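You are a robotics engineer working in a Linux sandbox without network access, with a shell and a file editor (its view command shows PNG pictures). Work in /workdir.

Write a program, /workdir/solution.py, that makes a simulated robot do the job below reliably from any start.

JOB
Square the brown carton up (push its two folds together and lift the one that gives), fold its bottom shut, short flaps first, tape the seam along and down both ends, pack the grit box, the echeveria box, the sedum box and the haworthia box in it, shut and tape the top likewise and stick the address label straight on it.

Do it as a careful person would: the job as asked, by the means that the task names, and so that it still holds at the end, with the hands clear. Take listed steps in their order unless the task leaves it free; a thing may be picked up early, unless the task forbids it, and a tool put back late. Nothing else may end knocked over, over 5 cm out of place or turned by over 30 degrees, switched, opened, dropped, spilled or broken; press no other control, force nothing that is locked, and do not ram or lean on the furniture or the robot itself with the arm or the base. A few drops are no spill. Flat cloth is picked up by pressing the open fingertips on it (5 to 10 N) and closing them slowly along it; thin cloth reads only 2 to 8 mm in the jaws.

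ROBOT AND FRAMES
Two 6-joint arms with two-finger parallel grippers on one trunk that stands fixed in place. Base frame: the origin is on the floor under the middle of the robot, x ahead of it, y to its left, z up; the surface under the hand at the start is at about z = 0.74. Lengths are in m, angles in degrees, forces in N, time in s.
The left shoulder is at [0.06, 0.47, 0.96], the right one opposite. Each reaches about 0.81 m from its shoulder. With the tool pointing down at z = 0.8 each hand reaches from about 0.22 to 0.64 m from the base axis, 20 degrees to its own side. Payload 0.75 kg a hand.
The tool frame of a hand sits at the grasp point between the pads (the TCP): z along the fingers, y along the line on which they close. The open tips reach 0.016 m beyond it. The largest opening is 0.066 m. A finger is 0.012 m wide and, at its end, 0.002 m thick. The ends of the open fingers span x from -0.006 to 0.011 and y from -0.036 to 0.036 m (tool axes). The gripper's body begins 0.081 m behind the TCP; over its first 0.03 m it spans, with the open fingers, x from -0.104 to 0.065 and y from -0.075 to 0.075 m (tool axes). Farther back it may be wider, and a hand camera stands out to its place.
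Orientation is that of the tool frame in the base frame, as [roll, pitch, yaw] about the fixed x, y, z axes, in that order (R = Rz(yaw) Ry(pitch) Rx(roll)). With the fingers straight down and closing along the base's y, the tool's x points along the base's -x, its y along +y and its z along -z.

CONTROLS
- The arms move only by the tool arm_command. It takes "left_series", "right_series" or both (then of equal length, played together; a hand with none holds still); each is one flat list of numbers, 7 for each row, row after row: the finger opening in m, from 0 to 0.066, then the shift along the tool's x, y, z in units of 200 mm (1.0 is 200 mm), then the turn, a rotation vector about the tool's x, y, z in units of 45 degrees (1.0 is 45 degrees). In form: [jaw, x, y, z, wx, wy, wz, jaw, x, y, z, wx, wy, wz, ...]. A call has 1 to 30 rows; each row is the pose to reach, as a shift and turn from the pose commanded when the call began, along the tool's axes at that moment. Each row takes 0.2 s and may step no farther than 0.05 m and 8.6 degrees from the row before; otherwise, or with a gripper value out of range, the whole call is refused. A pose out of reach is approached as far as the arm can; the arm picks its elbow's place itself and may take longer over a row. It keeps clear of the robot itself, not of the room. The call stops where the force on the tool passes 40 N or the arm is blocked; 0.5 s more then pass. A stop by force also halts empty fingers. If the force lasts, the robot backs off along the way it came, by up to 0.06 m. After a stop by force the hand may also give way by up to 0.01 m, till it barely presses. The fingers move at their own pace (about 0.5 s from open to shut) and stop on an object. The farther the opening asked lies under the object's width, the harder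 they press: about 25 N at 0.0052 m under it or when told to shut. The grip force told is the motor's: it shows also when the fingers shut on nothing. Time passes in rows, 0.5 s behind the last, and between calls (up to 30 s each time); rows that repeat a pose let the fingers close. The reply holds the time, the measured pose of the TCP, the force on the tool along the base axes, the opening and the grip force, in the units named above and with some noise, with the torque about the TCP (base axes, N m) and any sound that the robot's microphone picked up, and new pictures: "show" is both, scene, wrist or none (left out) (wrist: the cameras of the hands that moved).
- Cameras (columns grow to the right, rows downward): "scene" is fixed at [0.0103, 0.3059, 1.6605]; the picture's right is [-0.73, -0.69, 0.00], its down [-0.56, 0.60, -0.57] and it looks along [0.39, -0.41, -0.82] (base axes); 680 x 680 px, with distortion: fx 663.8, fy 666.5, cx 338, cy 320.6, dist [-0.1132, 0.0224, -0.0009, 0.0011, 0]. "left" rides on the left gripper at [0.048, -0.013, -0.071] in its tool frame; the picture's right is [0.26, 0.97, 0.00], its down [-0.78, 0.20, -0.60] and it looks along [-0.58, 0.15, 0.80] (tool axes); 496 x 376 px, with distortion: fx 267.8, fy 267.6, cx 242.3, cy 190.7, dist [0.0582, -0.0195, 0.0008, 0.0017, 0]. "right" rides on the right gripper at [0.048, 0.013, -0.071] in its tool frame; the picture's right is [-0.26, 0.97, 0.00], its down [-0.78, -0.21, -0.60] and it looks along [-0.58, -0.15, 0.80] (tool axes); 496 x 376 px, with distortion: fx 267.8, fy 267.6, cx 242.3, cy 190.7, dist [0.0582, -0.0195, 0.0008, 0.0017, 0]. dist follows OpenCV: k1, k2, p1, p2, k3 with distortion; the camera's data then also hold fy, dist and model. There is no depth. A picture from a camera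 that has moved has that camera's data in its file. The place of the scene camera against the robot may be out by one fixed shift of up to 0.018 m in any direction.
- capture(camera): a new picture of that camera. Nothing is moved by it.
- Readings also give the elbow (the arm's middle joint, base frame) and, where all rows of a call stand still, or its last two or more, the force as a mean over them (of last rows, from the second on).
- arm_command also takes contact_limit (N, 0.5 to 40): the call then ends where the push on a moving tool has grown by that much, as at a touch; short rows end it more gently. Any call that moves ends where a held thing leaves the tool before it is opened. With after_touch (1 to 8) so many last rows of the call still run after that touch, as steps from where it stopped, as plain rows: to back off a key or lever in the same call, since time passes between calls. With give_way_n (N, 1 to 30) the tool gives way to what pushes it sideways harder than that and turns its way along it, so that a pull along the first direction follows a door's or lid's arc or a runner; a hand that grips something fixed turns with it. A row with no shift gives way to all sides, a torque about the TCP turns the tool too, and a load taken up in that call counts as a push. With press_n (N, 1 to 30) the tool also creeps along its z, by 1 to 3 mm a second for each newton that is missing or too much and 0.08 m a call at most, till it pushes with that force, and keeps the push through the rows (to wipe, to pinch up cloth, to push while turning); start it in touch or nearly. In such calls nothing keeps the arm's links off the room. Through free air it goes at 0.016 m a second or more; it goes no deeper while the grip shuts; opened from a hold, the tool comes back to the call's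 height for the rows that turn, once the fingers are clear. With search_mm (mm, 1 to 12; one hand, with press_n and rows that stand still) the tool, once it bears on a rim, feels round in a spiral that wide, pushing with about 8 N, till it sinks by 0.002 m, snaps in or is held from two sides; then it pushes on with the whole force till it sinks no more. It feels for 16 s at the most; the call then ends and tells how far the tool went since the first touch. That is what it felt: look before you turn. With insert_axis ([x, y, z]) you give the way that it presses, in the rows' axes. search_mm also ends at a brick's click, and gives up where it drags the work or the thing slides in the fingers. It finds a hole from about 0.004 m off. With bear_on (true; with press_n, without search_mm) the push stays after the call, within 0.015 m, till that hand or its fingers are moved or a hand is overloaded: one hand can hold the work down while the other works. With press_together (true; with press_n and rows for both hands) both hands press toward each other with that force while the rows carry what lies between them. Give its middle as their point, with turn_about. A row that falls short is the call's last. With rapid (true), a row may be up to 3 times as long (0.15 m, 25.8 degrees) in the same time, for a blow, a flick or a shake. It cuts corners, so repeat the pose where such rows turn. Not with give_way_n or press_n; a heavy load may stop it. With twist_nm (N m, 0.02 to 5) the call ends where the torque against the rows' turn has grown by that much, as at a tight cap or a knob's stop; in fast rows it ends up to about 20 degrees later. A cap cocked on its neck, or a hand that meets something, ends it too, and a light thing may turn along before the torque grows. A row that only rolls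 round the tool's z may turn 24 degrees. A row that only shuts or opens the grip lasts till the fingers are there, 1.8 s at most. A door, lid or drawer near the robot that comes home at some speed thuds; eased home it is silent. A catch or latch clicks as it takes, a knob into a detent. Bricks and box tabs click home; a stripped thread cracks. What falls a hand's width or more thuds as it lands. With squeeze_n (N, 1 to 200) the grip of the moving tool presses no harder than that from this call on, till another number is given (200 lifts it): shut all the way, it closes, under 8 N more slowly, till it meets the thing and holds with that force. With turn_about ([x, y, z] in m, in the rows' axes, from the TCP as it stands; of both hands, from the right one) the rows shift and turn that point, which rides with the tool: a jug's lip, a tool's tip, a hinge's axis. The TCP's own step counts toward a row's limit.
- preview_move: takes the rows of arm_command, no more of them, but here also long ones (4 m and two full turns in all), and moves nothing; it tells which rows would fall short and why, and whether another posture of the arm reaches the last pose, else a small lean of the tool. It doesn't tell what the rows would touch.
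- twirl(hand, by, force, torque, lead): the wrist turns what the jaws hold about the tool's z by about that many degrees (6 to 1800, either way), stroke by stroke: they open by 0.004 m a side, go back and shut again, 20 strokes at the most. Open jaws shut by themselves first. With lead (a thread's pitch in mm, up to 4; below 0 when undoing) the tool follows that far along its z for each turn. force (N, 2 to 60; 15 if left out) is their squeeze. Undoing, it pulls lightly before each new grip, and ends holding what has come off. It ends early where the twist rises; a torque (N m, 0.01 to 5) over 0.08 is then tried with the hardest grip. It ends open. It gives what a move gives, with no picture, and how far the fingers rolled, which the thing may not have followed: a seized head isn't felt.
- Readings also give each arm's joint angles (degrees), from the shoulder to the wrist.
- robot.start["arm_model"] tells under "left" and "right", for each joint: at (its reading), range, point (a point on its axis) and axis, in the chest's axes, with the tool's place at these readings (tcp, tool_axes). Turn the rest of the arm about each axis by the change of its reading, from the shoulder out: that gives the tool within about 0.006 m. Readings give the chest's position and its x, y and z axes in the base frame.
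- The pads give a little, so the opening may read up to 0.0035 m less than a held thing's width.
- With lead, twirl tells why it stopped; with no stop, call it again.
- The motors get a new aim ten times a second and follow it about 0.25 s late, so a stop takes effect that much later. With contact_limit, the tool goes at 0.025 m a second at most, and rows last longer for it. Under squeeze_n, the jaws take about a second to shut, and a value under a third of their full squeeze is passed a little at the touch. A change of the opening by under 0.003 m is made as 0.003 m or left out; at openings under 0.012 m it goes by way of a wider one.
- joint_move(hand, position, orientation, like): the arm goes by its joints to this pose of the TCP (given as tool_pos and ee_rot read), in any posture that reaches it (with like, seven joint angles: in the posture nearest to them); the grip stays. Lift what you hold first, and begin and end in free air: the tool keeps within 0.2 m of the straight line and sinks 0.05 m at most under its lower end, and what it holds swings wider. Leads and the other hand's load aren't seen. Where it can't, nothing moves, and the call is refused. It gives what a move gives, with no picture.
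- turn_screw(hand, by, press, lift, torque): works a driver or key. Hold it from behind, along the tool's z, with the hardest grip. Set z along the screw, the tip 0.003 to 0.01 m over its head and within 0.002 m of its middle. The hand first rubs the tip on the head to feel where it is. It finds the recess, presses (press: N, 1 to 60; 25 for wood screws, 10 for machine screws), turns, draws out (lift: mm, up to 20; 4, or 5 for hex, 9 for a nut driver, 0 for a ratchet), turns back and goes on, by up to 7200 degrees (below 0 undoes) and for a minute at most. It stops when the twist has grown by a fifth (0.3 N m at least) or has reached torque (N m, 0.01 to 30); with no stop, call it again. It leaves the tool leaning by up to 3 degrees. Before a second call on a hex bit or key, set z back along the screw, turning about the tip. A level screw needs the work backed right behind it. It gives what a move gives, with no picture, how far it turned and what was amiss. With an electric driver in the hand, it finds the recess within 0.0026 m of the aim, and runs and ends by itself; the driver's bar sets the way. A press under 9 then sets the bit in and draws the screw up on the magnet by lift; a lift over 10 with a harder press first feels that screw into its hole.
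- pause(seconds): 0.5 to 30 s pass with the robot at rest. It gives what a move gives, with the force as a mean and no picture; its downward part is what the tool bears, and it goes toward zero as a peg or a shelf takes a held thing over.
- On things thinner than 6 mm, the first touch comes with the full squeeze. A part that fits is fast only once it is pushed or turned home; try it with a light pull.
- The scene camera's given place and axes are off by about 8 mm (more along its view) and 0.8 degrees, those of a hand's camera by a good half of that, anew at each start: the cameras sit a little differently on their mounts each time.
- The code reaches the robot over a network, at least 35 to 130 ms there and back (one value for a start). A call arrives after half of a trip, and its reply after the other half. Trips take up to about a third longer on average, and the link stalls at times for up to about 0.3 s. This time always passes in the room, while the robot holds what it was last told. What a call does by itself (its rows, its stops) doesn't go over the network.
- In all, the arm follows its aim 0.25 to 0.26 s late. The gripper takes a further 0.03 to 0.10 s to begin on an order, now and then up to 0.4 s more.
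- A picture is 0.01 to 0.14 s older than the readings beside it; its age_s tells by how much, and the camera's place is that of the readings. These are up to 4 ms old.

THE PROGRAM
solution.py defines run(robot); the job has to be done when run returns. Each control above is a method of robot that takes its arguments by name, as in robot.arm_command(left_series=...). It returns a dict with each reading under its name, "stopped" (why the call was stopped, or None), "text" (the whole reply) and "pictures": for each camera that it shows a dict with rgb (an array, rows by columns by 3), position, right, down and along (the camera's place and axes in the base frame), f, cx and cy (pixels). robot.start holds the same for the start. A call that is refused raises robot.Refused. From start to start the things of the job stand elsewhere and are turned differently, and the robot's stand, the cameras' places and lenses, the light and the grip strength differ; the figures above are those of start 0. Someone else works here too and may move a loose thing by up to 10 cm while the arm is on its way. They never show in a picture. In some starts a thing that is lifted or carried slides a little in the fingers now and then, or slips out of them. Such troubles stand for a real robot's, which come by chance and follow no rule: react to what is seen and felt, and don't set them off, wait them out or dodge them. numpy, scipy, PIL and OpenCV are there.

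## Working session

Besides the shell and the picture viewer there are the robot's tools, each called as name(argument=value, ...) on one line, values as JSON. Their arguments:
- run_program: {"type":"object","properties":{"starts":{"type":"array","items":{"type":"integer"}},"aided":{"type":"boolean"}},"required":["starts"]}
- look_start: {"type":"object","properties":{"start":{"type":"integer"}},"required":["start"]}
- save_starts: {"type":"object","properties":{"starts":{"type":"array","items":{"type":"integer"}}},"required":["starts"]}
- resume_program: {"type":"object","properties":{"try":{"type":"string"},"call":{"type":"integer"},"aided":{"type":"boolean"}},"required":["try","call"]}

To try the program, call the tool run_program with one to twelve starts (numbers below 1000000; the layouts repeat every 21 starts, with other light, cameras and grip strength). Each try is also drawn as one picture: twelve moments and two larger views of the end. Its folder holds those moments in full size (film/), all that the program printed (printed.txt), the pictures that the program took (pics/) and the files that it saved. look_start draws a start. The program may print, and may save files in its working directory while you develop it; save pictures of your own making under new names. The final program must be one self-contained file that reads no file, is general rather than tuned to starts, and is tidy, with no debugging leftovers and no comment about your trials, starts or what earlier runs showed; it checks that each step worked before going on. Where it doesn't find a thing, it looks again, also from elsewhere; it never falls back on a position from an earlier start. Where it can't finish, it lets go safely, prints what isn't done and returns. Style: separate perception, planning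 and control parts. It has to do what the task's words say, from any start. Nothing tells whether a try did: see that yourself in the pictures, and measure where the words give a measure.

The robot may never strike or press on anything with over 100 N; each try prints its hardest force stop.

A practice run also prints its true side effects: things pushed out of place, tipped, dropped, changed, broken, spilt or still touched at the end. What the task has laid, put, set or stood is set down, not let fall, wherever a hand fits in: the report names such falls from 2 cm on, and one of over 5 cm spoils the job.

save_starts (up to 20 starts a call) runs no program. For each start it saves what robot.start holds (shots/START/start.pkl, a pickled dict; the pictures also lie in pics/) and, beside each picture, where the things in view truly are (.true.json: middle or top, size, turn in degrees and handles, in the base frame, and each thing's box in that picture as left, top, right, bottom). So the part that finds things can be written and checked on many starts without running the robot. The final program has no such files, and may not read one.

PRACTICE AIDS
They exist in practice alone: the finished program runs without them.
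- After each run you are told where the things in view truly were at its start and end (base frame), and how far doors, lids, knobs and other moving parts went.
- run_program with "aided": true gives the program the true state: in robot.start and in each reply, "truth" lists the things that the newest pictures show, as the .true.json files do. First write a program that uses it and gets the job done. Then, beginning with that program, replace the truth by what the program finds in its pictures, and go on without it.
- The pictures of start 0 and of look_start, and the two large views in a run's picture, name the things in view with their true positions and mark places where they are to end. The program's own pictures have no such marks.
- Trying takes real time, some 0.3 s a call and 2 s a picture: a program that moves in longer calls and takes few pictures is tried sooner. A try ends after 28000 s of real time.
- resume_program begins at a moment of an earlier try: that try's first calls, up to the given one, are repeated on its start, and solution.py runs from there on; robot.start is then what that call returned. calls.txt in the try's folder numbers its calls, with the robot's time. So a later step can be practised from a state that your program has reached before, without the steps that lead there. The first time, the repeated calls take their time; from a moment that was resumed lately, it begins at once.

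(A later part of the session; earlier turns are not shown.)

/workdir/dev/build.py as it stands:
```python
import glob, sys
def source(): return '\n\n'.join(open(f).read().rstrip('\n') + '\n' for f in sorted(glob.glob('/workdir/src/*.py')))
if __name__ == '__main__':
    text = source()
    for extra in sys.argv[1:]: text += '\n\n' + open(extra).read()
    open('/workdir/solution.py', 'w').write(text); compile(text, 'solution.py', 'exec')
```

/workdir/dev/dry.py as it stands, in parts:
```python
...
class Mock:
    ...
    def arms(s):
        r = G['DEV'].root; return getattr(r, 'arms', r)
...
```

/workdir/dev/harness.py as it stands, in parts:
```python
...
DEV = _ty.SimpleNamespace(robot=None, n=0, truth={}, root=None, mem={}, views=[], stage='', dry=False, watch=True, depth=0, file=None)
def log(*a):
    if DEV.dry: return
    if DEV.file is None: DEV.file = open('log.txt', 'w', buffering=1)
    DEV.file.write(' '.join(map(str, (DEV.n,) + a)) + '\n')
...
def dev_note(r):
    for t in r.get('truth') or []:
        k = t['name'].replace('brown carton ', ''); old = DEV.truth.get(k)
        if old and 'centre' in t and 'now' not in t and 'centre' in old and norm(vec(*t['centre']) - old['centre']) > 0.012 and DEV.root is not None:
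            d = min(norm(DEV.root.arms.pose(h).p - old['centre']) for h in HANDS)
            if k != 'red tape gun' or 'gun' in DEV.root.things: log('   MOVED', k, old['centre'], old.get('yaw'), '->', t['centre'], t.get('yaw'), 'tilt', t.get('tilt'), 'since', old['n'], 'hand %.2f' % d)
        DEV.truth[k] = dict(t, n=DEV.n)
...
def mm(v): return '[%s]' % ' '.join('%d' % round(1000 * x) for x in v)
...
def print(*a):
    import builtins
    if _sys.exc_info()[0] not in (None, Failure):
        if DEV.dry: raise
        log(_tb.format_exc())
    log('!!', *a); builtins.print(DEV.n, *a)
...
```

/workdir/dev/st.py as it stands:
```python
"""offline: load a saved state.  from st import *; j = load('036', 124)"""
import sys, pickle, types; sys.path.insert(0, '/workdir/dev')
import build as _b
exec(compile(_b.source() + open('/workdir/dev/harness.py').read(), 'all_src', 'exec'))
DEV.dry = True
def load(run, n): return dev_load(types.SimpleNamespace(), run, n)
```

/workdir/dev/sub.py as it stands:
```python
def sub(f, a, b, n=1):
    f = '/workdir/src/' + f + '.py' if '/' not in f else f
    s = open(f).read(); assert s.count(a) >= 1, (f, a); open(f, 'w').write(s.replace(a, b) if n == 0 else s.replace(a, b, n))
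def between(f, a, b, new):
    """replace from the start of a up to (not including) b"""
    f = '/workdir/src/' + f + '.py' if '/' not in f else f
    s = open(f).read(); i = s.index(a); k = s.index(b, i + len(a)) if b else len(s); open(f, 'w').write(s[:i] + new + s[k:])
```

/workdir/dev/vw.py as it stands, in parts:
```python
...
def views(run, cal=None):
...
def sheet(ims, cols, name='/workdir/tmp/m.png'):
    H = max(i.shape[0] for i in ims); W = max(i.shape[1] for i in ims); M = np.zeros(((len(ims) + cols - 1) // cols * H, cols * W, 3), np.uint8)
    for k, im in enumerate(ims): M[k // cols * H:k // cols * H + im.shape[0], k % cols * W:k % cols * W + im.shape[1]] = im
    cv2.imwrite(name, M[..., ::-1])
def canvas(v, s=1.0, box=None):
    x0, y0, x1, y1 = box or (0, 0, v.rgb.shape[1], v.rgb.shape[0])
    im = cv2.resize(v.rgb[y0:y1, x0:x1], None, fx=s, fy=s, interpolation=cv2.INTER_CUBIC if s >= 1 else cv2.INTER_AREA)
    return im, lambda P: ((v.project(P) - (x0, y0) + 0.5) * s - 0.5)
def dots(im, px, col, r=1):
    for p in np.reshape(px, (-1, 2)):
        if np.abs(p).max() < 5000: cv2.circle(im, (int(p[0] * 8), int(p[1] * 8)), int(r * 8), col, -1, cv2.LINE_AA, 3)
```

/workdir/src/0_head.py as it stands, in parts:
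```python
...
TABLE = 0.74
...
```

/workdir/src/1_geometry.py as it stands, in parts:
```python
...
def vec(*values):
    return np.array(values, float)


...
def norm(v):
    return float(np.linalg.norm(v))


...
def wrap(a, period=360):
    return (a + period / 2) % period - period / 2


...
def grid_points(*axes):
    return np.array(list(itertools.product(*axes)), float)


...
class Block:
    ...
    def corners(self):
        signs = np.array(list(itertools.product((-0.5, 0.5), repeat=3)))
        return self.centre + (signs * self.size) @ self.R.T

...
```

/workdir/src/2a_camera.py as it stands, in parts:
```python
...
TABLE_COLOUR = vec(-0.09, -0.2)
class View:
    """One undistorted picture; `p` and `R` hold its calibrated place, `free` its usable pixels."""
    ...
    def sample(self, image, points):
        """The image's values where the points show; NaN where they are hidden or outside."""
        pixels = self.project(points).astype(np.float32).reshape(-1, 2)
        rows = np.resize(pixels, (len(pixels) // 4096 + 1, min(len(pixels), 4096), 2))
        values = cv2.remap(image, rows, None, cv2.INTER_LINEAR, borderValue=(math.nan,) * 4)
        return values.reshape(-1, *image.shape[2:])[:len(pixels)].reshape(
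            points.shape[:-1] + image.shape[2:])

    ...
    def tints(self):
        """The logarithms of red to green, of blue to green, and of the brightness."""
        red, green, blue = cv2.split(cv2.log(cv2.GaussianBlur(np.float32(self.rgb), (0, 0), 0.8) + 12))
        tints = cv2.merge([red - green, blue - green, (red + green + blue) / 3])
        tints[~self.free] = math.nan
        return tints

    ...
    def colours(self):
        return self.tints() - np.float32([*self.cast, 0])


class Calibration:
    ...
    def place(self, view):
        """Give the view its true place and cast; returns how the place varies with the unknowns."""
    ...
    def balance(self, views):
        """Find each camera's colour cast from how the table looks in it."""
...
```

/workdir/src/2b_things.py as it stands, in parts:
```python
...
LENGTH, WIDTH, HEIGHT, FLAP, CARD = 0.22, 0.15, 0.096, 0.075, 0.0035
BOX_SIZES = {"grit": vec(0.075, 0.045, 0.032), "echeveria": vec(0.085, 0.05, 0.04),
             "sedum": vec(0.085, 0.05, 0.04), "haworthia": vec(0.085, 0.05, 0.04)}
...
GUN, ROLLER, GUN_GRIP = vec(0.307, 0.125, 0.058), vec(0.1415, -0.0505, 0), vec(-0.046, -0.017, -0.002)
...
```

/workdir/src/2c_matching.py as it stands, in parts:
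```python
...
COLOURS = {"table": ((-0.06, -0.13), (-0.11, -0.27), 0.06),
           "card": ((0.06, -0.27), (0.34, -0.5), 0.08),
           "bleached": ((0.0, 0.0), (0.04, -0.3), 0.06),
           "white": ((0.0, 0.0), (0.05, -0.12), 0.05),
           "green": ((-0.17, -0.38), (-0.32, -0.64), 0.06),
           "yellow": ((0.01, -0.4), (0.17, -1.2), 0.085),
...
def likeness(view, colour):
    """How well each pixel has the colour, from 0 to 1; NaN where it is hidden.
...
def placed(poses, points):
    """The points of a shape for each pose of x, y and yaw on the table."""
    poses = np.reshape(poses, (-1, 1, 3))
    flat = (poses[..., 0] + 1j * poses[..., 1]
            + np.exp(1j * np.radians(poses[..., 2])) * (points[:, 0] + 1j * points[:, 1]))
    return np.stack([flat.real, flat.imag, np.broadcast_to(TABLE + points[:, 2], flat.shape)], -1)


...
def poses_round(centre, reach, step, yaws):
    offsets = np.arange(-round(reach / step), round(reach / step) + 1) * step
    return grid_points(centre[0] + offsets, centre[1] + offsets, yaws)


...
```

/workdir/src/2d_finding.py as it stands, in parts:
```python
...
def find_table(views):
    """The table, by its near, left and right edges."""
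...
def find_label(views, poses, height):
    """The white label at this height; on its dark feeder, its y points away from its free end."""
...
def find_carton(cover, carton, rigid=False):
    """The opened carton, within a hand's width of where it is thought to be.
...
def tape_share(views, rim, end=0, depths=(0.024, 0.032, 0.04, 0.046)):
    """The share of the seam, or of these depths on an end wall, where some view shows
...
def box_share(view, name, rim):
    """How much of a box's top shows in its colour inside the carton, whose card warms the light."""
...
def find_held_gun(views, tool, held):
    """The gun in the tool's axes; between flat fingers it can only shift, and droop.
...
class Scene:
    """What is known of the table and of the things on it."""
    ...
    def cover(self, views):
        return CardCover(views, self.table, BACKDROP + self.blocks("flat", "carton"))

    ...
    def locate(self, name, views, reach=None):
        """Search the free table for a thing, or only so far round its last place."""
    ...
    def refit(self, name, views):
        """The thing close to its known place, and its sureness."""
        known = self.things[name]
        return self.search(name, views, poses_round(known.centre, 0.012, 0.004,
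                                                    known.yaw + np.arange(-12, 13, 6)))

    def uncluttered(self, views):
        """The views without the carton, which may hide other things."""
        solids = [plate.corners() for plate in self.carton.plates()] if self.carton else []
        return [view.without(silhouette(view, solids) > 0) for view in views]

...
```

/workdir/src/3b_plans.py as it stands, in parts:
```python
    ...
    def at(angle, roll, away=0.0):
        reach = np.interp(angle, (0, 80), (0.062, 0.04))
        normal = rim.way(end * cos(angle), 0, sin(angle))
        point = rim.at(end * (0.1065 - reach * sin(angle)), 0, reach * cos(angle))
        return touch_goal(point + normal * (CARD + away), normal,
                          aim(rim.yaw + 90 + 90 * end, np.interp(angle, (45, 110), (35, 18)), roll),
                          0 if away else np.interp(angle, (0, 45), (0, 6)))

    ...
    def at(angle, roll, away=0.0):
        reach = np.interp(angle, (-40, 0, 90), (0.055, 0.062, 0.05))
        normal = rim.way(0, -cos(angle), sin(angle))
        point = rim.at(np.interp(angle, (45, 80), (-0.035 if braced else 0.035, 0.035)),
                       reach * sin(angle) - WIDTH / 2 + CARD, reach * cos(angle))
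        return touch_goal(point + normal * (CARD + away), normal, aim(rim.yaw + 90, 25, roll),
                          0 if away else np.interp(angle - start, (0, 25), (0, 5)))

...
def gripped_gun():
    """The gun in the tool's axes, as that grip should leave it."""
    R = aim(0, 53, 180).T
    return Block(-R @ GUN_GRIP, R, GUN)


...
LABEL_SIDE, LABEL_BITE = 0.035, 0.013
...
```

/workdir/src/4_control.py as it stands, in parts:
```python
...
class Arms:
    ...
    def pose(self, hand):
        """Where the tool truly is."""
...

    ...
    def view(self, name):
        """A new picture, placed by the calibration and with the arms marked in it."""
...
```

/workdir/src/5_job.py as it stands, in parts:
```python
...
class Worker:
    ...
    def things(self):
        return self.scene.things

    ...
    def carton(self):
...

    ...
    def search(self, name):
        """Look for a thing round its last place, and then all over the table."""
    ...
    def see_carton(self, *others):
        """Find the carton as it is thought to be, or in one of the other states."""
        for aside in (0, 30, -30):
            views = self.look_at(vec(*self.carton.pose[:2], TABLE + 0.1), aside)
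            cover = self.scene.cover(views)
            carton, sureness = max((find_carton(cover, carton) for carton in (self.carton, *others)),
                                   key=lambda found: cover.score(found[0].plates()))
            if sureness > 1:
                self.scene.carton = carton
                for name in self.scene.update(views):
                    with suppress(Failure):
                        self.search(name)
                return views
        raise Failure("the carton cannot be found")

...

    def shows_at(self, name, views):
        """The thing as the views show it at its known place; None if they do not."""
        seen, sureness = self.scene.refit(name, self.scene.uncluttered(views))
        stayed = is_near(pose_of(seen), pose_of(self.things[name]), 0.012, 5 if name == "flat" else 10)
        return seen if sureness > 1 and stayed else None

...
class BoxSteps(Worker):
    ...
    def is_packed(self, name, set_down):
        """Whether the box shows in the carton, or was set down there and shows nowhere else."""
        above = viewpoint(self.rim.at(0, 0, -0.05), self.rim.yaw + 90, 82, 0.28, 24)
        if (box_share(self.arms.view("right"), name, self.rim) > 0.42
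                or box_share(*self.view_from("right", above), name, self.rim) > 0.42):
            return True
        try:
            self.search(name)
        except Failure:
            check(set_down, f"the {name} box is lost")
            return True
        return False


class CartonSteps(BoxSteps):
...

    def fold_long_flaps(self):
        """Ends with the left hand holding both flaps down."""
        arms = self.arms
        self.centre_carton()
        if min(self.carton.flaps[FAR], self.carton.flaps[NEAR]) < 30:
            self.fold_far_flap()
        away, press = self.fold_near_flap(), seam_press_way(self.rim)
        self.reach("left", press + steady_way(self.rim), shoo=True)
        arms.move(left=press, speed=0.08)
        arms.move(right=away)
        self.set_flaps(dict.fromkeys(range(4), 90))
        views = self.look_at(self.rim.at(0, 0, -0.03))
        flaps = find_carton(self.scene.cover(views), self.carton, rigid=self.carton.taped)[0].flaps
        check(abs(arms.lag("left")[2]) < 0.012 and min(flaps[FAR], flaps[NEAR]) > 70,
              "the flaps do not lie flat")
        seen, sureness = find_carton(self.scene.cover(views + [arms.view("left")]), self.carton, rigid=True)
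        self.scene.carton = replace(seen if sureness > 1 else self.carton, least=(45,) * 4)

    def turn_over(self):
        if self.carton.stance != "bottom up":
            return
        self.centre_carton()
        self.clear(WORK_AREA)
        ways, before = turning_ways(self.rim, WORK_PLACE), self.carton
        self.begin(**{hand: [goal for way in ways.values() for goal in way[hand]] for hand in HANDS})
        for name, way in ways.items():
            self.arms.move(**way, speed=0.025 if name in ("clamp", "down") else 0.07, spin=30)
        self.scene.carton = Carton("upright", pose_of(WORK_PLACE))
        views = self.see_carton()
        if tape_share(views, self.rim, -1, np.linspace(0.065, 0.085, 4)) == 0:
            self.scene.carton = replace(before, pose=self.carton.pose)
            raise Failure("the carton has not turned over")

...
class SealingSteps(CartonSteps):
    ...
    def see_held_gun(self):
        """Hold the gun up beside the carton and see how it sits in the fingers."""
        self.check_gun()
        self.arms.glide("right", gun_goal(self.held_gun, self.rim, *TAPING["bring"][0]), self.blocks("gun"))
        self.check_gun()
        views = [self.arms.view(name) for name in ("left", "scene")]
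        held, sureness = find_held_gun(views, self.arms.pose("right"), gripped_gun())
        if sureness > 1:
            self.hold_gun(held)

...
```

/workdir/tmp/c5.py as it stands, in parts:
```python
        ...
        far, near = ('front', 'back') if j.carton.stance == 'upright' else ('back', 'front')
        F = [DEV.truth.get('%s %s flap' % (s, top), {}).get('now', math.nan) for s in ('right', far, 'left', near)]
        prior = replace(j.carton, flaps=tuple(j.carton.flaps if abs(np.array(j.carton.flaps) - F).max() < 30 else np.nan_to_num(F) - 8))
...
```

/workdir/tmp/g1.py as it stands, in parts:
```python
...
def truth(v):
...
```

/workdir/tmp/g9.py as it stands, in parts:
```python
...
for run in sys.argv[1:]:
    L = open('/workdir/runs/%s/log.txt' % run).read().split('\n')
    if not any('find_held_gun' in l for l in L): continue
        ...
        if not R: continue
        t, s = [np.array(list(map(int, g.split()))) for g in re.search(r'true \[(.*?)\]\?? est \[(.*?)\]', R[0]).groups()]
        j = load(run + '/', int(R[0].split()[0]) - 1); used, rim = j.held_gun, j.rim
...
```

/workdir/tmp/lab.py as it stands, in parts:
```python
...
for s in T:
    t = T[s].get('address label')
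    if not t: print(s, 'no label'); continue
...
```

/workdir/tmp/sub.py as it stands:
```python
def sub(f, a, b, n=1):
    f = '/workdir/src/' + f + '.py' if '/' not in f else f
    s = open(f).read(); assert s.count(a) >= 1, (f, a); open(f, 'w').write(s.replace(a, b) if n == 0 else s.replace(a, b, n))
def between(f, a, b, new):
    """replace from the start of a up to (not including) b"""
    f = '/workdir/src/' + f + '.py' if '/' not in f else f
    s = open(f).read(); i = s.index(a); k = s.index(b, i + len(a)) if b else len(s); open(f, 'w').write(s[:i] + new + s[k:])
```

```bash
cd /workdir; cut -c1-170 runs/080_start54/log.txt | head -30; cat > tmp/k1.py <<'E'
from vw import *
import vw, sys
V = [v for v in views(sys.argv[1]) if not v.meta['quick']]; C = vw.CAL
print('L', C.x[:6], C.x[6:12]); print('R', C.x[12:18], C.x[18:24]); print('S', C.x[24:])
W = [v for v in V if v.meta['n'] <= 160 and v.name != 'scene'] + [[v for v in V if v.meta['n'] <= 160 and v.name == 'scene'][-1]]
ims = []
for v in W:
    im, pr = canvas(v, 0.6 if v.name != 'scene' else 0.43)
    for k, t in v.meta['truth'].items():
        if k.endswith('box') or k in ('address label', 'red tape gun'): dots(im, pr(vec(*t['centre'])), (255, 0, 0), 2)
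    cv2.putText(im, '%d %s' % (v.meta['n'], v.name), (4, 14), 0, 0.45, (0, 0, 255), 1); ims.append(im[:230])
sheet(ims, 5)
E
./py tmp/k1.py 080_start54; grep -n "SURVEY\b" -A16 src/3b_plans.py | head -50
```

```text
0 == 0 find the things t=0
154    see flat locate find 26 [480 -244] -99.4 sure 2.12 
154    see gun locate find 26 [591 -586] 18.5 sure 1.70 err [0 0] 0
154    find_label [706 -71] -150.8 sure 0.60 true [[0.629, 0.142, 0.815], -68.0] 4.6s
154    see label locate find 26 [706 -71] -150.8 sure 0.60 err [77 -213] -83
182    find_label [300 -646] 120.0 sure 0.76 true [[0.629, 0.142, 0.815], -68.0] 1.3s
182    see label locate find 7 [300 -646] 120.0 sure 0.76 err [-329 -788] 8
211    find_label [700 -72] -105.5 sure 0.69 true [[0.629, 0.142, 0.815], -68.0] 1.4s
211    see label locate find 7 [700 -72] -105.5 sure 0.69 err [71 -214] -38
239    find_label [692 -95] -127.4 sure 0.65 true [[0.629, 0.142, 0.815], -68.0] 1.3s
239    see label locate find 7 [692 -95] -127.4 sure 0.65 err [63 -237] -59
239 !! Could not find the things: the label cannot be found.
239 !! GAVE UP at step 0
239 !! end at call 239 real 241 s
0 L [ 1.1381  0.1031 -0.3394 -2.7241 -0.9167  2.4509] [ 0.0051 -0.0015 -0.0012  0.1427  0.1261 -0.0078]
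0 R [-1.4525 -0.3211 -0.1944  3.2221  1.0245  0.8406] [ 0.0078  0.0028 -0.0079 -0.2215  0.2749 -0.0001]
0 S [-0.0024  0.0109  0.0006 -0.5194  0.2735 -0.0823]
5:SURVEY = {
6-    "left": [(50, 40, 60, -20, 110, 45), (50, 35, 65, -25, 45, 90), (50, 30, 85, -75, 25, 30),
7-             (70, -5, 115, -55, 65, -45), (75, 25, 95, -70, 90, -115), (35, 25, 65, -15, 95, -95),
8-             (-15, -20, 150, -110, -70, -155), (50, -15, 140, 0, 20, 90),
9-             (55, 35, 70, 140, -45, 95)],
10-    "right": [(65, 35, 55, -10, 90, 0), (60, 45, 55, -60, 85, 30), (35, 45, 65, 70, 60, 50),
11-              (60, 40, 55, 120, -75, 50), (25, -10, 145, 145, 20, -20), (-20, 15, 95, 75, 75, 0),
12-              (20, 5, 105, -15, 25, 5), (65, 0, 125, -125, 20, -70), (40, 40, 55, -145, -55, 140)]}
13-OVERVIEWS = [("right", 0.46, -0.22, 20, 60, 0.38), ("right", 0.5, -0.48, 45, 55, 0.36),
14-             ("right", 0.46, -0.55, -10, 65, 0.35), ("left", 0.46, -0.1, -45, 50, 0.42),
15-             ("left", 0.5, 0.14, -25, 65, 0.36), ("left", 0.38, 0.28, -15, 70, 0.36)]
16-PARKED = {"left": vec(-5, -20, 105, 0, 85, -5), "right": vec(-5, -20, 105, 0, 85, -5)}
17-WORK_PLACE = Block(vec(0.405, -0.155, TABLE), rz(-48), np.zeros(3))
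18-WORK_AREA = [Block(WORK_PLACE.centre, WORK_PLACE.R, vec(0.25, 0.22, 0.2)),
19-             Block(vec(0.29, -0.01, TABLE), np.eye(3), vec(0.12, 0.12, 0.2))]
20-GUN_CENTRE, GUN_WEIGHT, GUN_GIVE = vec(0.03, 0, 0), 3.8, 6.3
21-SPREAD_FLAPS = (0, -25, 0, -40)
```

View /workdir/tmp/m.png

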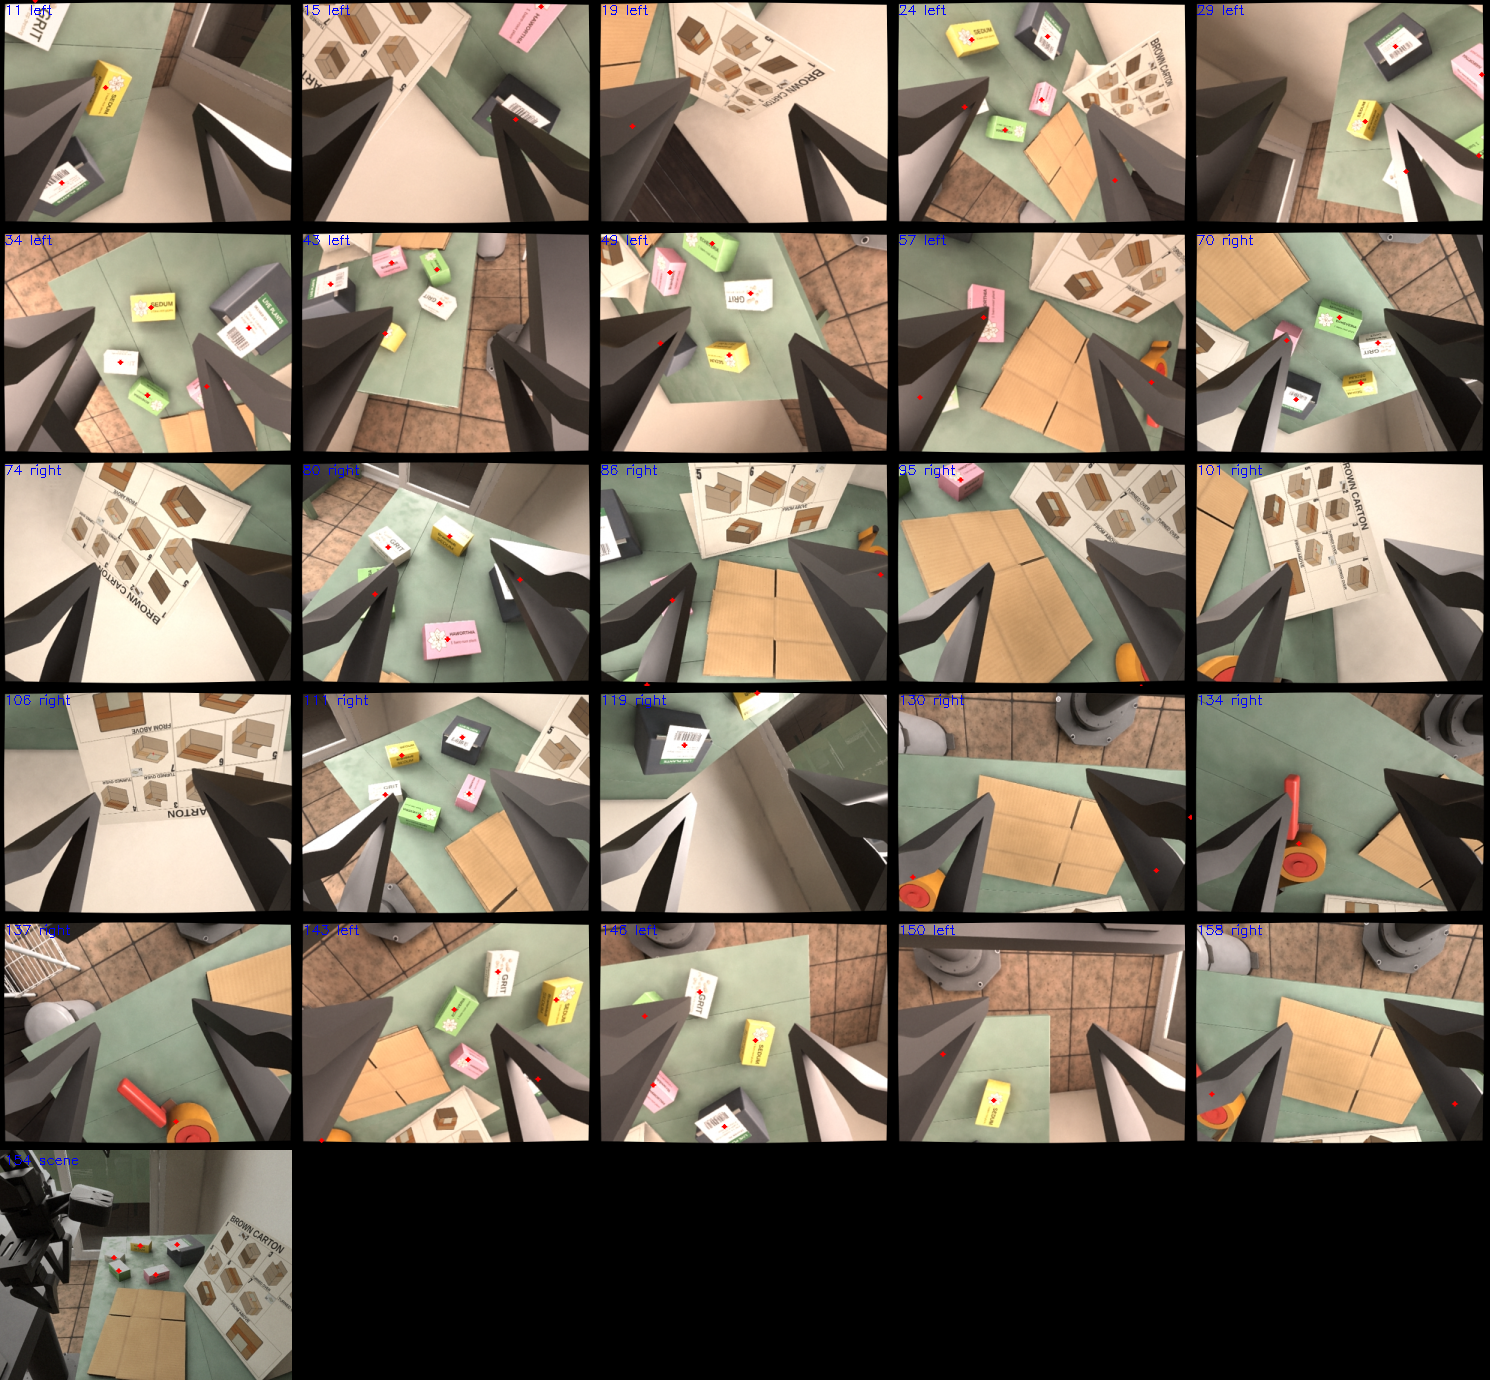

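```bash
cd /workdir; cat > tmp/k2.py <<'E'
from vw import *
import vw, sys
run = sys.argv[1]; V = [v for v in views(run) if not v.meta['quick']]; j = load(run + '/', 180); C = j.arms.calibration
print(C.casts, vw.CAL.casts, j.scene.table.corners().min(0), j.scene.table.corners().max(0))
for v in V: C.place(v)
t = V[-1].meta['truth']; ims = []
for v in V:
    if v.meta['n'] not in (24, 34, 111, 119, 146, 154): continue
    for name, pts in (('address label', grid_points((-0.027, 0.027), (-0.044, -0.01, 0.025), [0.075])), ('grit box', grid_points((-0.03, 0.03), (-0.018, 0.018), [0.032]))):
        P = placed([(*t[name]['centre'][:2], t[name]['yaw'])], pts)[0]
        print(v.meta['n'], v.name, name, np.nanmedian(v.sample(np.float32(v.rgb), P), 0), np.nanmedian(v.sample(v.colours, P), 0), np.round(v.sample(likeness(v, 'white'), P), 1))
    for im in (v.rgb, np.repeat(np.uint8(255 * np.nan_to_num(likeness(v, 'white')))[..., None], 3, 2), np.repeat(np.uint8(255 * np.nan_to_num(likeness(v, 'table')))[..., None], 3, 2)): ims.append(cv2.resize(im, (248, 188), interpolation=cv2.INTER_AREA))
sheet(ims, 6)
E
./py tmp/k2.py 080_start54 2>&1 | grep -v Warn
```

```text
  print(v.meta['n'], v.name, name, np.nanmedian(v.sample(np.float32(v.rgb), P), 0), np.nanmedian(v.sample(v.colours, P), 0), np.round(v.sample(likeness(v, 'white'), P), 1))
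180 {'left': array([0.0756, 0.0321]), 'right': array([0.02  , 0.0653]), 'scene': array([-0.0003,  0.0832])} {'left': array([0.0755, 0.0323]), 'right': array([0.0198, 0.0654]), 'scene': array([0.0011, 0.0838])} [ 0.295 -0.825 -0.26 ] [0.995 0.37  0.74 ]
180 24 left address label [255.     253.0098 244.4199] [-0.062  -0.0682  5.5581] [0.2 0.1 0.1 0.2 0.1 0.1]
180 24 left grit box [108.1709  91.5303  82.5928] [nan nan nan] [nan nan nan nan]
180 34 left address label [254.6318 254.5459 253.9219] [-0.0754 -0.0328  5.5859] [nan 0.1 0.1 nan 0.1 0.1]
180 34 left grit box [254.9907 254.6787 251.1191] [-0.0748 -0.0483  5.5783] [0.1 0.1 0.1 0.1]
180 111 right address label [254.4365 254.5    254.1904] [-0.0195 -0.0667  5.5846] [0.6 0.6 0.6 0.4 0.6 0.6]
180 111 right grit box [254.7402 254.5967 253.7373] [-0.0193 -0.0662  5.5801] [nan 0.6 nan 0.6]
180 119 right address label [253.9336 253.4844 252.707 ] [-0.0178 -0.0689  5.5744] [0.6 0.7 0.6 0.6 0.6 0.7]
180 119 right grit box [nan nan nan] [nan nan nan] [nan nan nan nan]
180 146 left address label [254.7832 254.605  253.5894] [-0.0734 -0.0374  5.5832] [0.2 0.1 0.1 0.2 0.1 0.1]
180 146 left grit box [254.9932 254.7598 249.5693] [-0.0752 -0.0465  5.5819] [0.1 0.1 nan 0.1]
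180 154 scene address label [179.856  182.5664 181.3555] [-0.0102 -0.0901  5.2445] [0.1 0.7 0.6 0.6 0.7 0.5]
180 154 scene grit box [178.6206 180.2422 175.3828] [-0.0079 -0.1111  5.2416] [0.5 0.5 0.5 0.5]
```

View /workdir/tmp/m.png

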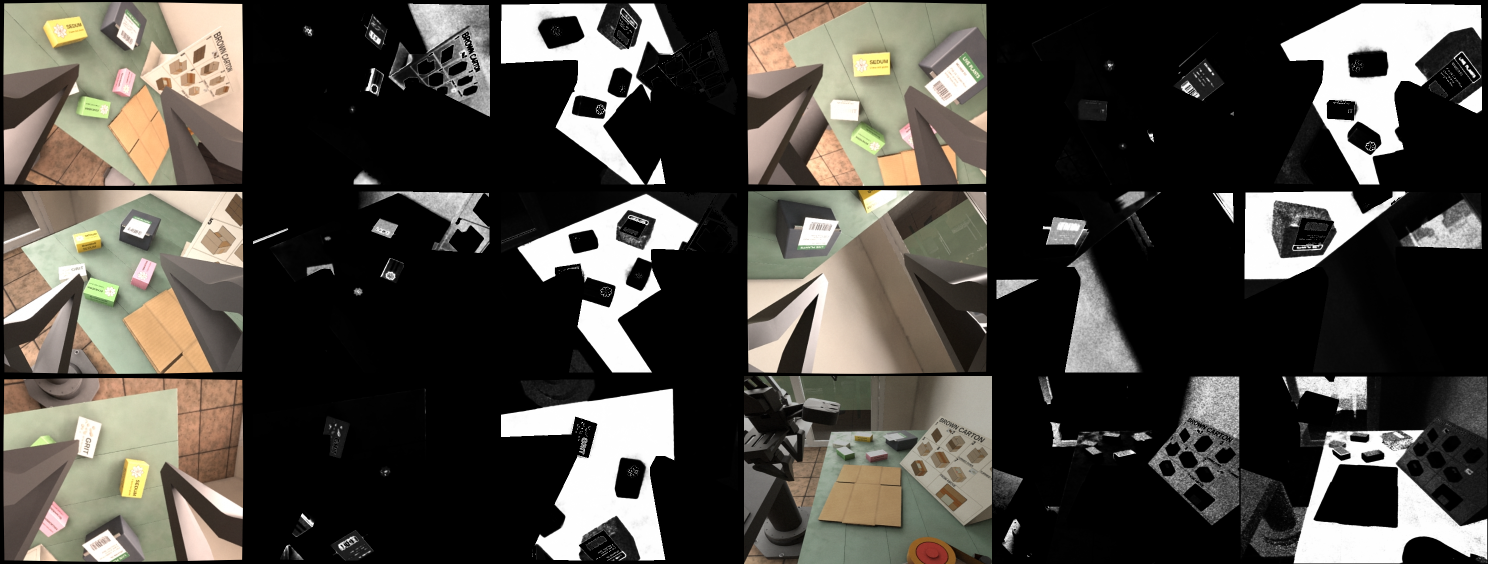

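```bash
cd /workdir; ./py - <<'E'
from sub import *
between('2c_matching', 'def likeness(view, colour):', 'def placed(', '''def likeness(view, colour):
    """How well each pixel has the colour, from 0 to 1; NaN where it is hidden.
    Where the light is too much for the camera, its cast is lost."""
    def closeness(cast):
        pale, deep, width = COLOURS[colour]
        along = np.float32(deep) - np.float32(pale)
        off = view.colours[..., :2] - np.float32(pale - cast)
        off -= np.clip(off @ along / (along @ along), 0, 1)[..., None] * along
        return 1 / (1 + ((off ** 2).sum(-1) / width ** 2) ** 2)

    if colour not in view.maps:
        burnt = view.rgb[..., 0] > 249
        image = closeness(view.cast) * burnt if colour == "bleached" else closeness(np.zeros(2))
        if colour == "table":
            image *= ~burnt
        if colour == "white":
            brightness = view.colours[..., 2]
            table = np.median(np.r_[brightness[likeness(view, "table") > 0.5], 5])
            image = np.maximum(image, closeness(view.cast) * (view.rgb.max(-1) > 249))
            image *= np.clip((brightness - min(table, 5.25)) / 0.2, 0, 1)
        view.maps[colour] = image
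    return view.maps[colour]


''')
E
cat > tmp/l1.py <<'E'
"""cast and table brightness per camera for all logged runs"""
from st import *
import glob, pickle, json
rows = {}
for d in sorted(glob.glob('/workdir/runs/07[5-9]_*') + glob.glob('/workdir/runs/08*')):
    s = int(d.split('start')[1])
    if s in rows: continue
    out = []
    for cam in ('left', 'right', 'scene'):
        F = sorted(glob.glob(d + '/pics/*_%s.png' % cam), key=lambda f: int(f.split('/')[-1].split('_')[0]))[:12:(1 if cam != 'scene' else 6)]; T = []
        for f in F:
            try: m = json.load(open(f[:-4] + '.json'))
            except FileNotFoundError: m = json.load(open(F[0][:-4] + '.json'))
            v = View(cam, dict(m, rgb=cv2.imread(f)[..., ::-1].copy())); t = v.sample(v.tints(), grid_points(np.arange(0.35, 0.7, 0.01), np.arange(-0.6, 0.36, 0.01), [TABLE])); T.append(t[t[:, 2] > 3.6])
        T = np.vstack(T); c = np.zeros(2)
        for r in (0.2, 0.12, 0.07): k = np.linalg.norm(T[:, :2] - TABLE_COLOUR - c, axis=1) < r; c = np.median(T[k, :2] - TABLE_COLOUR, 0)
        out += [*c, np.median(T[k, 2])]
    rows[s] = out
R = np.array(list(rows.values())); print(len(R)); print('min', R.min(0).round(2)); print('mean', R.mean(0).round(2)); print('max', R.max(0).round(2)); print('sd', R.std(0).round(3))
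for s in (54, 33, 14, 25, 13, 15, 18, 32, 31): print(s, np.round(rows[s], 2))
print(np.corrcoef(R.T).round(1))
E
./py tmp/l1.py 2>&1 | tail -30
```

```text
0 33
0 min [-0.13 -0.    4.65 -0.05 -0.03  4.65 -0.09 -0.02  4.52]
0 mean [-0.03  0.06  4.93 -0.    0.04  4.88 -0.01  0.06  4.84]
0 max [0.08 0.13 5.29 0.12 0.1  5.14 0.06 0.13 5.12]
0 sd [0.042 0.031 0.145 0.036 0.033 0.113 0.037 0.033 0.131]
0 54 [0.08 0.03 5.08 0.02 0.06 5.06 0.   0.08 4.78]
0 33 [ 0.01  0.05  5.1  -0.01  0.06  4.94 -0.07  0.13  5.02]
0 14 [ 0.04  0.02  5.08  0.06 -0.01  4.91  0.    0.09  4.99]
0 25 [-0.01  0.04  4.65 -0.03  0.06  4.82  0.03  0.06  4.85]
0 13 [-0.06  0.1   4.98 -0.03  0.08  4.84 -0.05  0.1   4.77]
0 15 [-0.05  0.07  4.78 -0.03  0.07  4.83  0.    0.06  5.02]
0 18 [-0.06  0.09  4.83 -0.04  0.08  4.75 -0.01  0.08  4.7 ]
0 32 [-0.06  0.08  4.85 -0.04  0.06  4.71 -0.03  0.05  4.66]
0 31 [-0.02  0.07  4.81 -0.03  0.07  4.82 -0.03  0.07  4.52]
0 [[ 1.  -0.8  0.4  0.2 -0.2  0.4  0.3 -0.1  0.2]
 [-0.8  1.  -0.4 -0.1  0.5 -0.3 -0.3  0.6 -0.3]
 [ 0.4 -0.4  1.   0.1 -0.2  0.7  0.1 -0.2  0.6]
 [ 0.2 -0.1  0.1  1.  -0.6  0.2  0.2  0.   0.2]
 [-0.2  0.5 -0.2 -0.6  1.  -0.1 -0.4  0.6 -0.2]
 [ 0.4 -0.3  0.7  0.2 -0.1  1.   0.2 -0.2  0.5]
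 [ 0.3 -0.3  0.1  0.2 -0.4  0.2  1.  -0.6  0.2]
 [-0.1  0.6 -0.2  0.   0.6 -0.2 -0.6  1.  -0.1]
 [ 0.2 -0.3  0.6  0.2 -0.2  0.5  0.2 -0.1  1. ]]
```

```bash
cd /workdir; cat dev/st.py; cat > tmp/stress.py <<'E'
"""stress.py RUN light,light.. parts : replay the perception of a logged run under other light"""
from vw import *
import sys, re, io, pickle, vw, builtins, copy
print = builtins.print
run, parts = sys.argv[1], sys.argv[3] if sys.argv[3:] else 'sfcgtbl'
LIGHT = dict(own=None, wb=(0.11, -0.03, 5.25), cb=(-0.13, 0.14, 5.25), wd=(0.11, -0.03, 4.5), cd=(-0.13, 0.14, 4.5), nb=(0.0, 0.06, 5.35), wm=(0.09, -0.01, 5.1), cm=(-0.1, 0.12, 5.1))
V0 = [v for v in views(run) if not v.meta['quick']]; L = open('/workdir/runs/%s/log.txt' % run).read().split('\n')
S = {}
with open('/workdir/runs/%s/st.pkl' % run, 'rb') as f:
    try:
        while True: k, b = pickle.load(f); S[k] = b
    except EOFError: pass
U = load.__globals__['dev_load'].__globals__['_U']
def state(n): return U(io.BytesIO(S[n])).load()[0]
n0 = int(next(l for l in L if 'see flat' in l).split()[0]); spots = grid_points(np.arange(0.35, 0.7, 0.01), np.arange(-0.6, 0.36, 0.01), [TABLE])
def survey_views(V):
    W = [v for v in V if v.meta['n'] <= n0]; sc = [v for v in W if v.name == 'scene']
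    return [v for v in W if v.name != 'scene'] + [max(sc, key=lambda v: v.free.mean()), sc[-1]]
own = {}; C0 = state(n0).arms.calibration
for cam in C0.casts:
    t = np.vstack([v.sample(v.tints(), spots) for v in survey_views(V0) if v.name == cam]); t = t[np.linalg.norm(t[:, :2] - TABLE_COLOUR - C0.casts[cam], axis=1) < 0.07]; own[cam] = np.r_[C0.casts[cam], np.median(t[:, 2])]
def lit(light):
    C = copy.copy(C0); out = []
    for v in V0:
        w = copy.copy(v); w.maps = {}; w.__dict__.pop('colours', None); out.append(w)
        if LIGHT[light]:
            r, b, l = 1.1 * (vec(*LIGHT[light]) - own[v.name]); g = l - (r + b) / 3
            w.rgb = np.uint8(np.clip(v.rgb * np.float32(np.exp([g + r, g, g + b])) + 0.5, 0, 255))
    C.casts = dict.fromkeys(C.SLOTS, np.zeros(2)); C.balance(survey_views(out)); [C.place(v) for v in out]
    return out
def fresh(W):
    out = [copy.copy(v) for v in W]
    for v in out: v.maps = {}
    return out
def err(b, name, truth):
    t = truth.get(TRUE.get(name))
    return (1000 * norm(b.centre[:2] - t['centre'][:2]), abs(wrap(b.yaw - t['yaw'], 180))) if t else (0, 0)
TRUE = dict({k: k + ' box' for k in BOX_SIZES}, gun='red tape gun', label='address label')
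for light in sys.argv[2].split(','):
    V = lit(light); last = lambda n, k: fresh([v for v in V if v.meta['n'] <= n][-k:]); out = []
    if 's' in parts:
        W = fresh(survey_views(V)); sc = Scene(); sc.table = find_table(W); t0 = state(n0).scene.table
        out.append('table %d' % (1000 * np.abs(sc.table.corners() - t0.corners()).max()))
        for name in ("flat", "gun", "label", *reversed(BOX_SIZES)):
            b, s = sc.locate(name, W); sc.things[name] = b; e = err(b, name, W[-1].meta['truth']); out.append('%s %.2f%s' % (name[:3], s, '!%d/%d' % e if e[0] > 12 or e[1] > 6 else ''))
        del W
    low = {}; seen = set()
    def note(key, value, n, bad=''):
        if key not in low or value < low[key][0]: low[key] = value, n
        if bad: out.append('<%s %d %s>' % (key, n, bad))
    for i, l in enumerate(L):
        w = l.split()
        if len(w) < 2 or not w[0].isdigit() or int(w[0]) <= n0: continue
        n = int(w[0])
        if 'f' in parts and w[1] == 'see' and (w[4] == 'shows_at' or w[4] == 'find' and int(w[5]) <= 3) and (n, w[2]) not in seen:
            seen.add((n, w[2])); j = state(n - 1); W = j.scene.uncluttered(last(n, int(w[5]))); was = float(w[w.index('sure') + 1])
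            if w[2] not in j.things or was < 1: continue
            b, s = j.scene.refit(w[2], W) if w[4] == 'shows_at' else j.scene.locate(w[2], W, 0.13); e = err(b, w[2], W[-1].meta['truth'])
            note(w[2][:3], s, n, '%d/%d s%.2f' % (*e, s) if s > 1 and (e[0] > 13 or e[1] > 7) else '')
        if 'c' in parts and w[1] == 'find_carton' and (n, 'c') not in seen:
            seen.add((n, 'c')); W = last(n, 3); j = state(n - 1)
            k = max([i for i, v in enumerate(W[:-1]) if v.name == 'scene' and W[-1].name == 'scene'] + [-1]); W = W[k + 1:]
            W = [v for v in W if v.meta['tag'] in (W[-1].meta['tag'], 'look_at' if W[-1].meta['tag'] == 'fold_long_flaps' else '')]; tag = W[-1].meta['tag']
            if tag == 'fold_long_flaps': W = W[:2]
            m = re.search(r'\[(\S+) (\S+)\] (\S+) skew (\S+)', l); was = vec(float(m[1]) / 1000, float(m[2]) / 1000, float(m[3]))
            DEV.truth = W[-1].meta['truth']; top = 'top' if j.carton.stance == 'upright' else 'bottom'; far, near = ('front', 'back') if top == 'top' else ('back', 'front')
            F = [DEV.truth.get('%s %s flap' % (s, top), {}).get('now', math.nan) for s in ('right', far, 'left', near)]
            r, s = find_carton(j.scene.cover(W), j.carton, tag == 'begin'); d = r.pose - was; fe = np.array(r.flaps) - F; dk = r.skew - float(m[4])
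            note('carton', s, n, '%s %.0f sk%.0f fl%s' % (mm(d[:2]), d[2], dk, mm(fe / 1000)) if norm(d[:2]) > 0.006 or abs(d[2]) > 3.5 or abs(dk) > 4 or np.nanmax(np.abs(fe)) > 19 else '')
        if 't' in parts and w[1] == 'tape_share':
            end = int(re.search(r'\((-?\d)', l)[1]); W = last(n, int(w[-1])); j = state(n); turn = 'turn' in W[-1].meta['stage']
            s = tape_share(W, j.rim, end, np.linspace(0.065, 0.085, 4)) if turn else tape_share(W, j.rim, end)
            if w[2] != 'None' and float(w[2]) > 0.7: note('tape%s' % ('T' if turn else end), -1 if s is None else s, n)
        if 'b' in parts and w[1] == 'box_share':
            j = state(n - 1); s = box_share(last(n, 1)[0], w[2], j.rim); note('in_' + w[2][:3], s, n)
        if 'g' in parts and w[1] == 'find_held_gun':
            h, s = find_held_gun(last(n, 2), state(n - 1).arms.pose('right'), gripped_gun()); was = vec(*map(float, re.search(r'\[(.*?)\]', l)[1].split())); d = 1000 * h.at(*ROLLER) - was
            note('held', s, n, mm(d / 1000) if norm(d) > 6 else '')
        if 'l' in parts and w[1] == 'find_label' and not L[i + 1].split()[1:2] == ['see'] and 'label' in last(n, 1)[0].meta['stage']:
            rim = state(n).rim; b, s = find_label(last(n, 3), poses_round(rim.at(0, LABEL_SIDE, 0), 0.04, 0.005, rim.yaw - 90 + np.arange(-30, 31, 5)), rim.centre[2] + CARD - TABLE)
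            e = err(b, 'label', last(n, 1)[0].meta['truth']); note('stuck', s, n, '%d/%d' % e if e[0] > 13 or e[1] > 6 else '')
    print(run[-2:], light, ' '.join(out), '|', ' '.join('%s %.2f' % (k, v[0]) + ('@%d' % v[1] if v[0] < (0.75 if 'tape' in k else 0.5 if 'in_' in k else 1.05) else '') for k, v in low.items()), flush=True)
    del V
E
time (./py tmp/stress.py 078_start18 own,wb,cb,wd,cd > tmp/s1.txt 2>&1 & ./py tmp/stress.py 080_start54 own s > tmp/s2.txt 2>&1; ./py tmp/stress.py 078_start32 wb,cb,wd,cd >> tmp/s2.txt 2>&1; wait); cat tmp/s1.txt tmp/s2.txt
```

```text
"""offline: load a saved state.  from st import *; j = load('036', 124)"""
import sys, pickle, types; sys.path.insert(0, '/workdir/dev')
import build as _b
exec(compile(_b.source() + open('/workdir/dev/harness.py').read(), 'all_src', 'exec'))
DEV.dry = True
def load(run, n): return dev_load(types.SimpleNamespace(), run, n)
Traceback (most recent call last):
  File "/workdir/tmp/stress.py", line 71, in <module>
    end = int(re.search(r'\((-?\d)', l)[1]); W = last(n, int(w[-1])); j = state(n); turn = 'turn' in W[-1].meta['stage']
                                                         ~~~^^^^^^^
ValueError: invalid literal for int() with base 10: '0.0s'
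54 own table 0 fla 2.13 gun 1.69 lab 1.42 haw 1.63 sed 1.73 ech 1.57 gri 1.48 | 
Traceback (most recent call last):
  File "/workdir/tmp/stress.py", line 71, in <module>
    end = int(re.search(r'\((-?\d)', l)[1]); W = last(n, int(w[-1])); j = state(n); turn = 'turn' in W[-1].meta['stage']
                                                         ~~~^^^^^^^
ValueError: invalid literal for int() with base 10: '0.0s'
real	1m4.173s
user	1m36.156s
sys	0m3.918s
```

```bash
cd /workdir; sed -i 's/W = last(n, int(w\[-1\]))/W = last(n, int(w[-2]))/' tmp/stress.py
time (./py tmp/stress.py 078_start18 own,wb,cb,wd,cd > tmp/s1.txt 2>&1 & ./py tmp/stress.py 078_start32 wb,cb,wd,cd > tmp/s2.txt 2>&1; wait); cat tmp/s1.txt tmp/s2.txt
```

```text
18 own table 0 fla 2.16 gun 1.66 lab 1.79 haw 2.03 sed 1.88 ech 1.74 gri 1.70 <ech 637 4/11 s1.03> | ech 1.03@637 fla 2.03 carton 1.53 gun 1.75 held 4.09 tape0 1.00 tape-1 1.00 tape1 1.00 tapeT 1.00 gri 1.42 in_gri 0.69 in_ech 0.75 sed 1.40 in_sed 0.69 haw 1.14 in_haw 0.76 lab 1.66 stuck 1.75
18 wb table 125 fla 0.23 gun 0.90 lab 1.62 haw 1.84 sed 0.80!646/49 ech 1.65 gri 1.20 <held 393 [3 -1 -6]> <carton 825 [1 -1] -0 sk0 fl[-1 -5 -76 0]> <carton 952 [0 -1] -0 sk-1 fl[-4 0 -91 0]> | ech 1.02@161 fla 0.01@228 carton 0.49@952 gun 1.31 held 4.66 tape0 1.00 tape-1 1.00 tape1 1.00 tapeT 1.00 gri 1.31 in_gri 0.60 in_ech 0.75 sed 1.19 in_sed 0.35@726 haw 1.19 in_haw 0.74 lab 1.45 stuck 1.65
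18 cb table 295 fla 1.58 gun 1.20 lab 1.56 haw 1.81 sed 1.53 ech 1.68 gri 1.08 | ech 0.60@157 fla 1.58 carton 1.18 gun 0.87@883 held 4.18 tape0 1.00 tape-1 1.00 tape1 1.00 tapeT 1.00 gri 1.31 in_gri 0.64 in_ech 0.07@672 sed 1.17 in_sed 0.41@726 haw 1.15 in_haw 0.15@784 lab 1.41 stuck 1.55
18 wd table 0 fla 2.14 gun 1.54 lab 1.76 haw 2.02 sed 1.86 ech 1.72 gri 1.67 | ech 1.09 fla 2.00 carton 1.47 gun 1.64 held 3.70 tape0 1.00 tape-1 1.00 tape1 1.00 tapeT 1.00 gri 1.42 in_gri 0.62 in_ech 0.74 sed 1.39 in_sed 0.63 haw 1.16 in_haw 0.77 lab 1.63 stuck 1.73
18 cd table 0 fla 2.17 gun 1.65 lab 1.74 haw 2.01 sed 1.85 ech 1.72 gri 1.66 <ech 637 4/11 s1.02> | ech 1.02@637 fla 2.04 carton 1.56 gun 1.74 held 3.81 tape0 1.00 tape-1 1.00 tape1 1.00 tapeT 1.00 gri 1.41 in_gri 0.60 in_ech 0.75 sed 1.39 in_sed 0.74 haw 1.15 in_haw 0.76 lab 1.61 stuck 1.72
32 wb table 4 fla 0.16 gun 0.83!20/1 lab 1.64!13/1 haw 1.84!13/1 sed 1.65 ech 1.59 gri 1.63!12/1 <haw 200 13/1 s1.47> <haw 204 13/2 s1.39> <gun 399 21/1 s1.35> <stuck 999 13/1> | gri 1.25 ech 1.22 haw 1.12 fla -0.24@231 carton 0.50@825 gun 0.84@874 held 4.81 tape0 1.00 tape-1 1.00 tape1 1.00 tapeT 1.00 in_gri 0.63 in_ech 0.81 sed 1.33 in_sed 0.38@715 in_haw 0.81 lab 1.33 stuck 1.63
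32 cb table 0 fla 2.14 gun 1.62!20/1 lab 1.57!13/1 haw 1.82!13/1 sed 1.73 ech 1.57 gri 1.56!12/1 <gun 399 20/1 s1.98> <gun 874 19/1 s1.97> <stuck 999 14/1> | gri 1.16 ech 1.14 haw 1.07 fla 2.06 carton 1.38 gun 1.97 held 4.20 tape0 1.00 tape-1 1.00 tape1 1.00 tapeT 1.00 in_gri 0.68 in_ech 0.81 sed 1.38 in_sed 0.72 in_haw 0.78 lab 1.27 stuck 1.50
32 wd table 0 fla 2.12 gun 1.50!20/1 lab 1.72!13/1 haw 1.90!13/1 sed 1.97 ech 1.67 gri 1.87!12/1 <haw 204 13/1 s1.53> <gun 399 20/1 s1.84> <gun 874 19/1 s1.89> <lab 960 13/1 s1.57> <stuck 999 13/1> | gri 1.47 ech 1.22 haw 1.37 fla 2.03 carton 1.40 gun 1.84 held 3.87 tape0 1.00 tape-1 1.00 tape1 1.00 tapeT 1.00 in_gri 0.58 in_ech 0.81 sed 1.41 in_sed 0.61 in_haw 0.81 lab 1.57 stuck 1.71
32 cd table 0 fla 2.15 gun 1.58!20/1 lab 1.71!13/1 haw 1.90!13/1 sed 1.98 ech 1.66 gri 1.86!12/1 <haw 204 13/1 s1.52> <gun 399 20/1 s1.94> <gun 874 19/1 s1.97> <lab 960 13/1 s1.56> <stuck 999 13/1> | gri 1.46 ech 1.22 haw 1.37 fla 2.06 carton 1.52 gun 1.94 held 3.94 tape0 1.00 tape-1 1.00 tape1 1.00 tapeT 1.00 in_gri 0.58 in_ech 0.81 sed 1.41 in_sed 0.71 in_haw 0.81 lab 1.56 stuck 1.71
real	2m52.559s
user	5m0.728s
sys	0m3.001s
```

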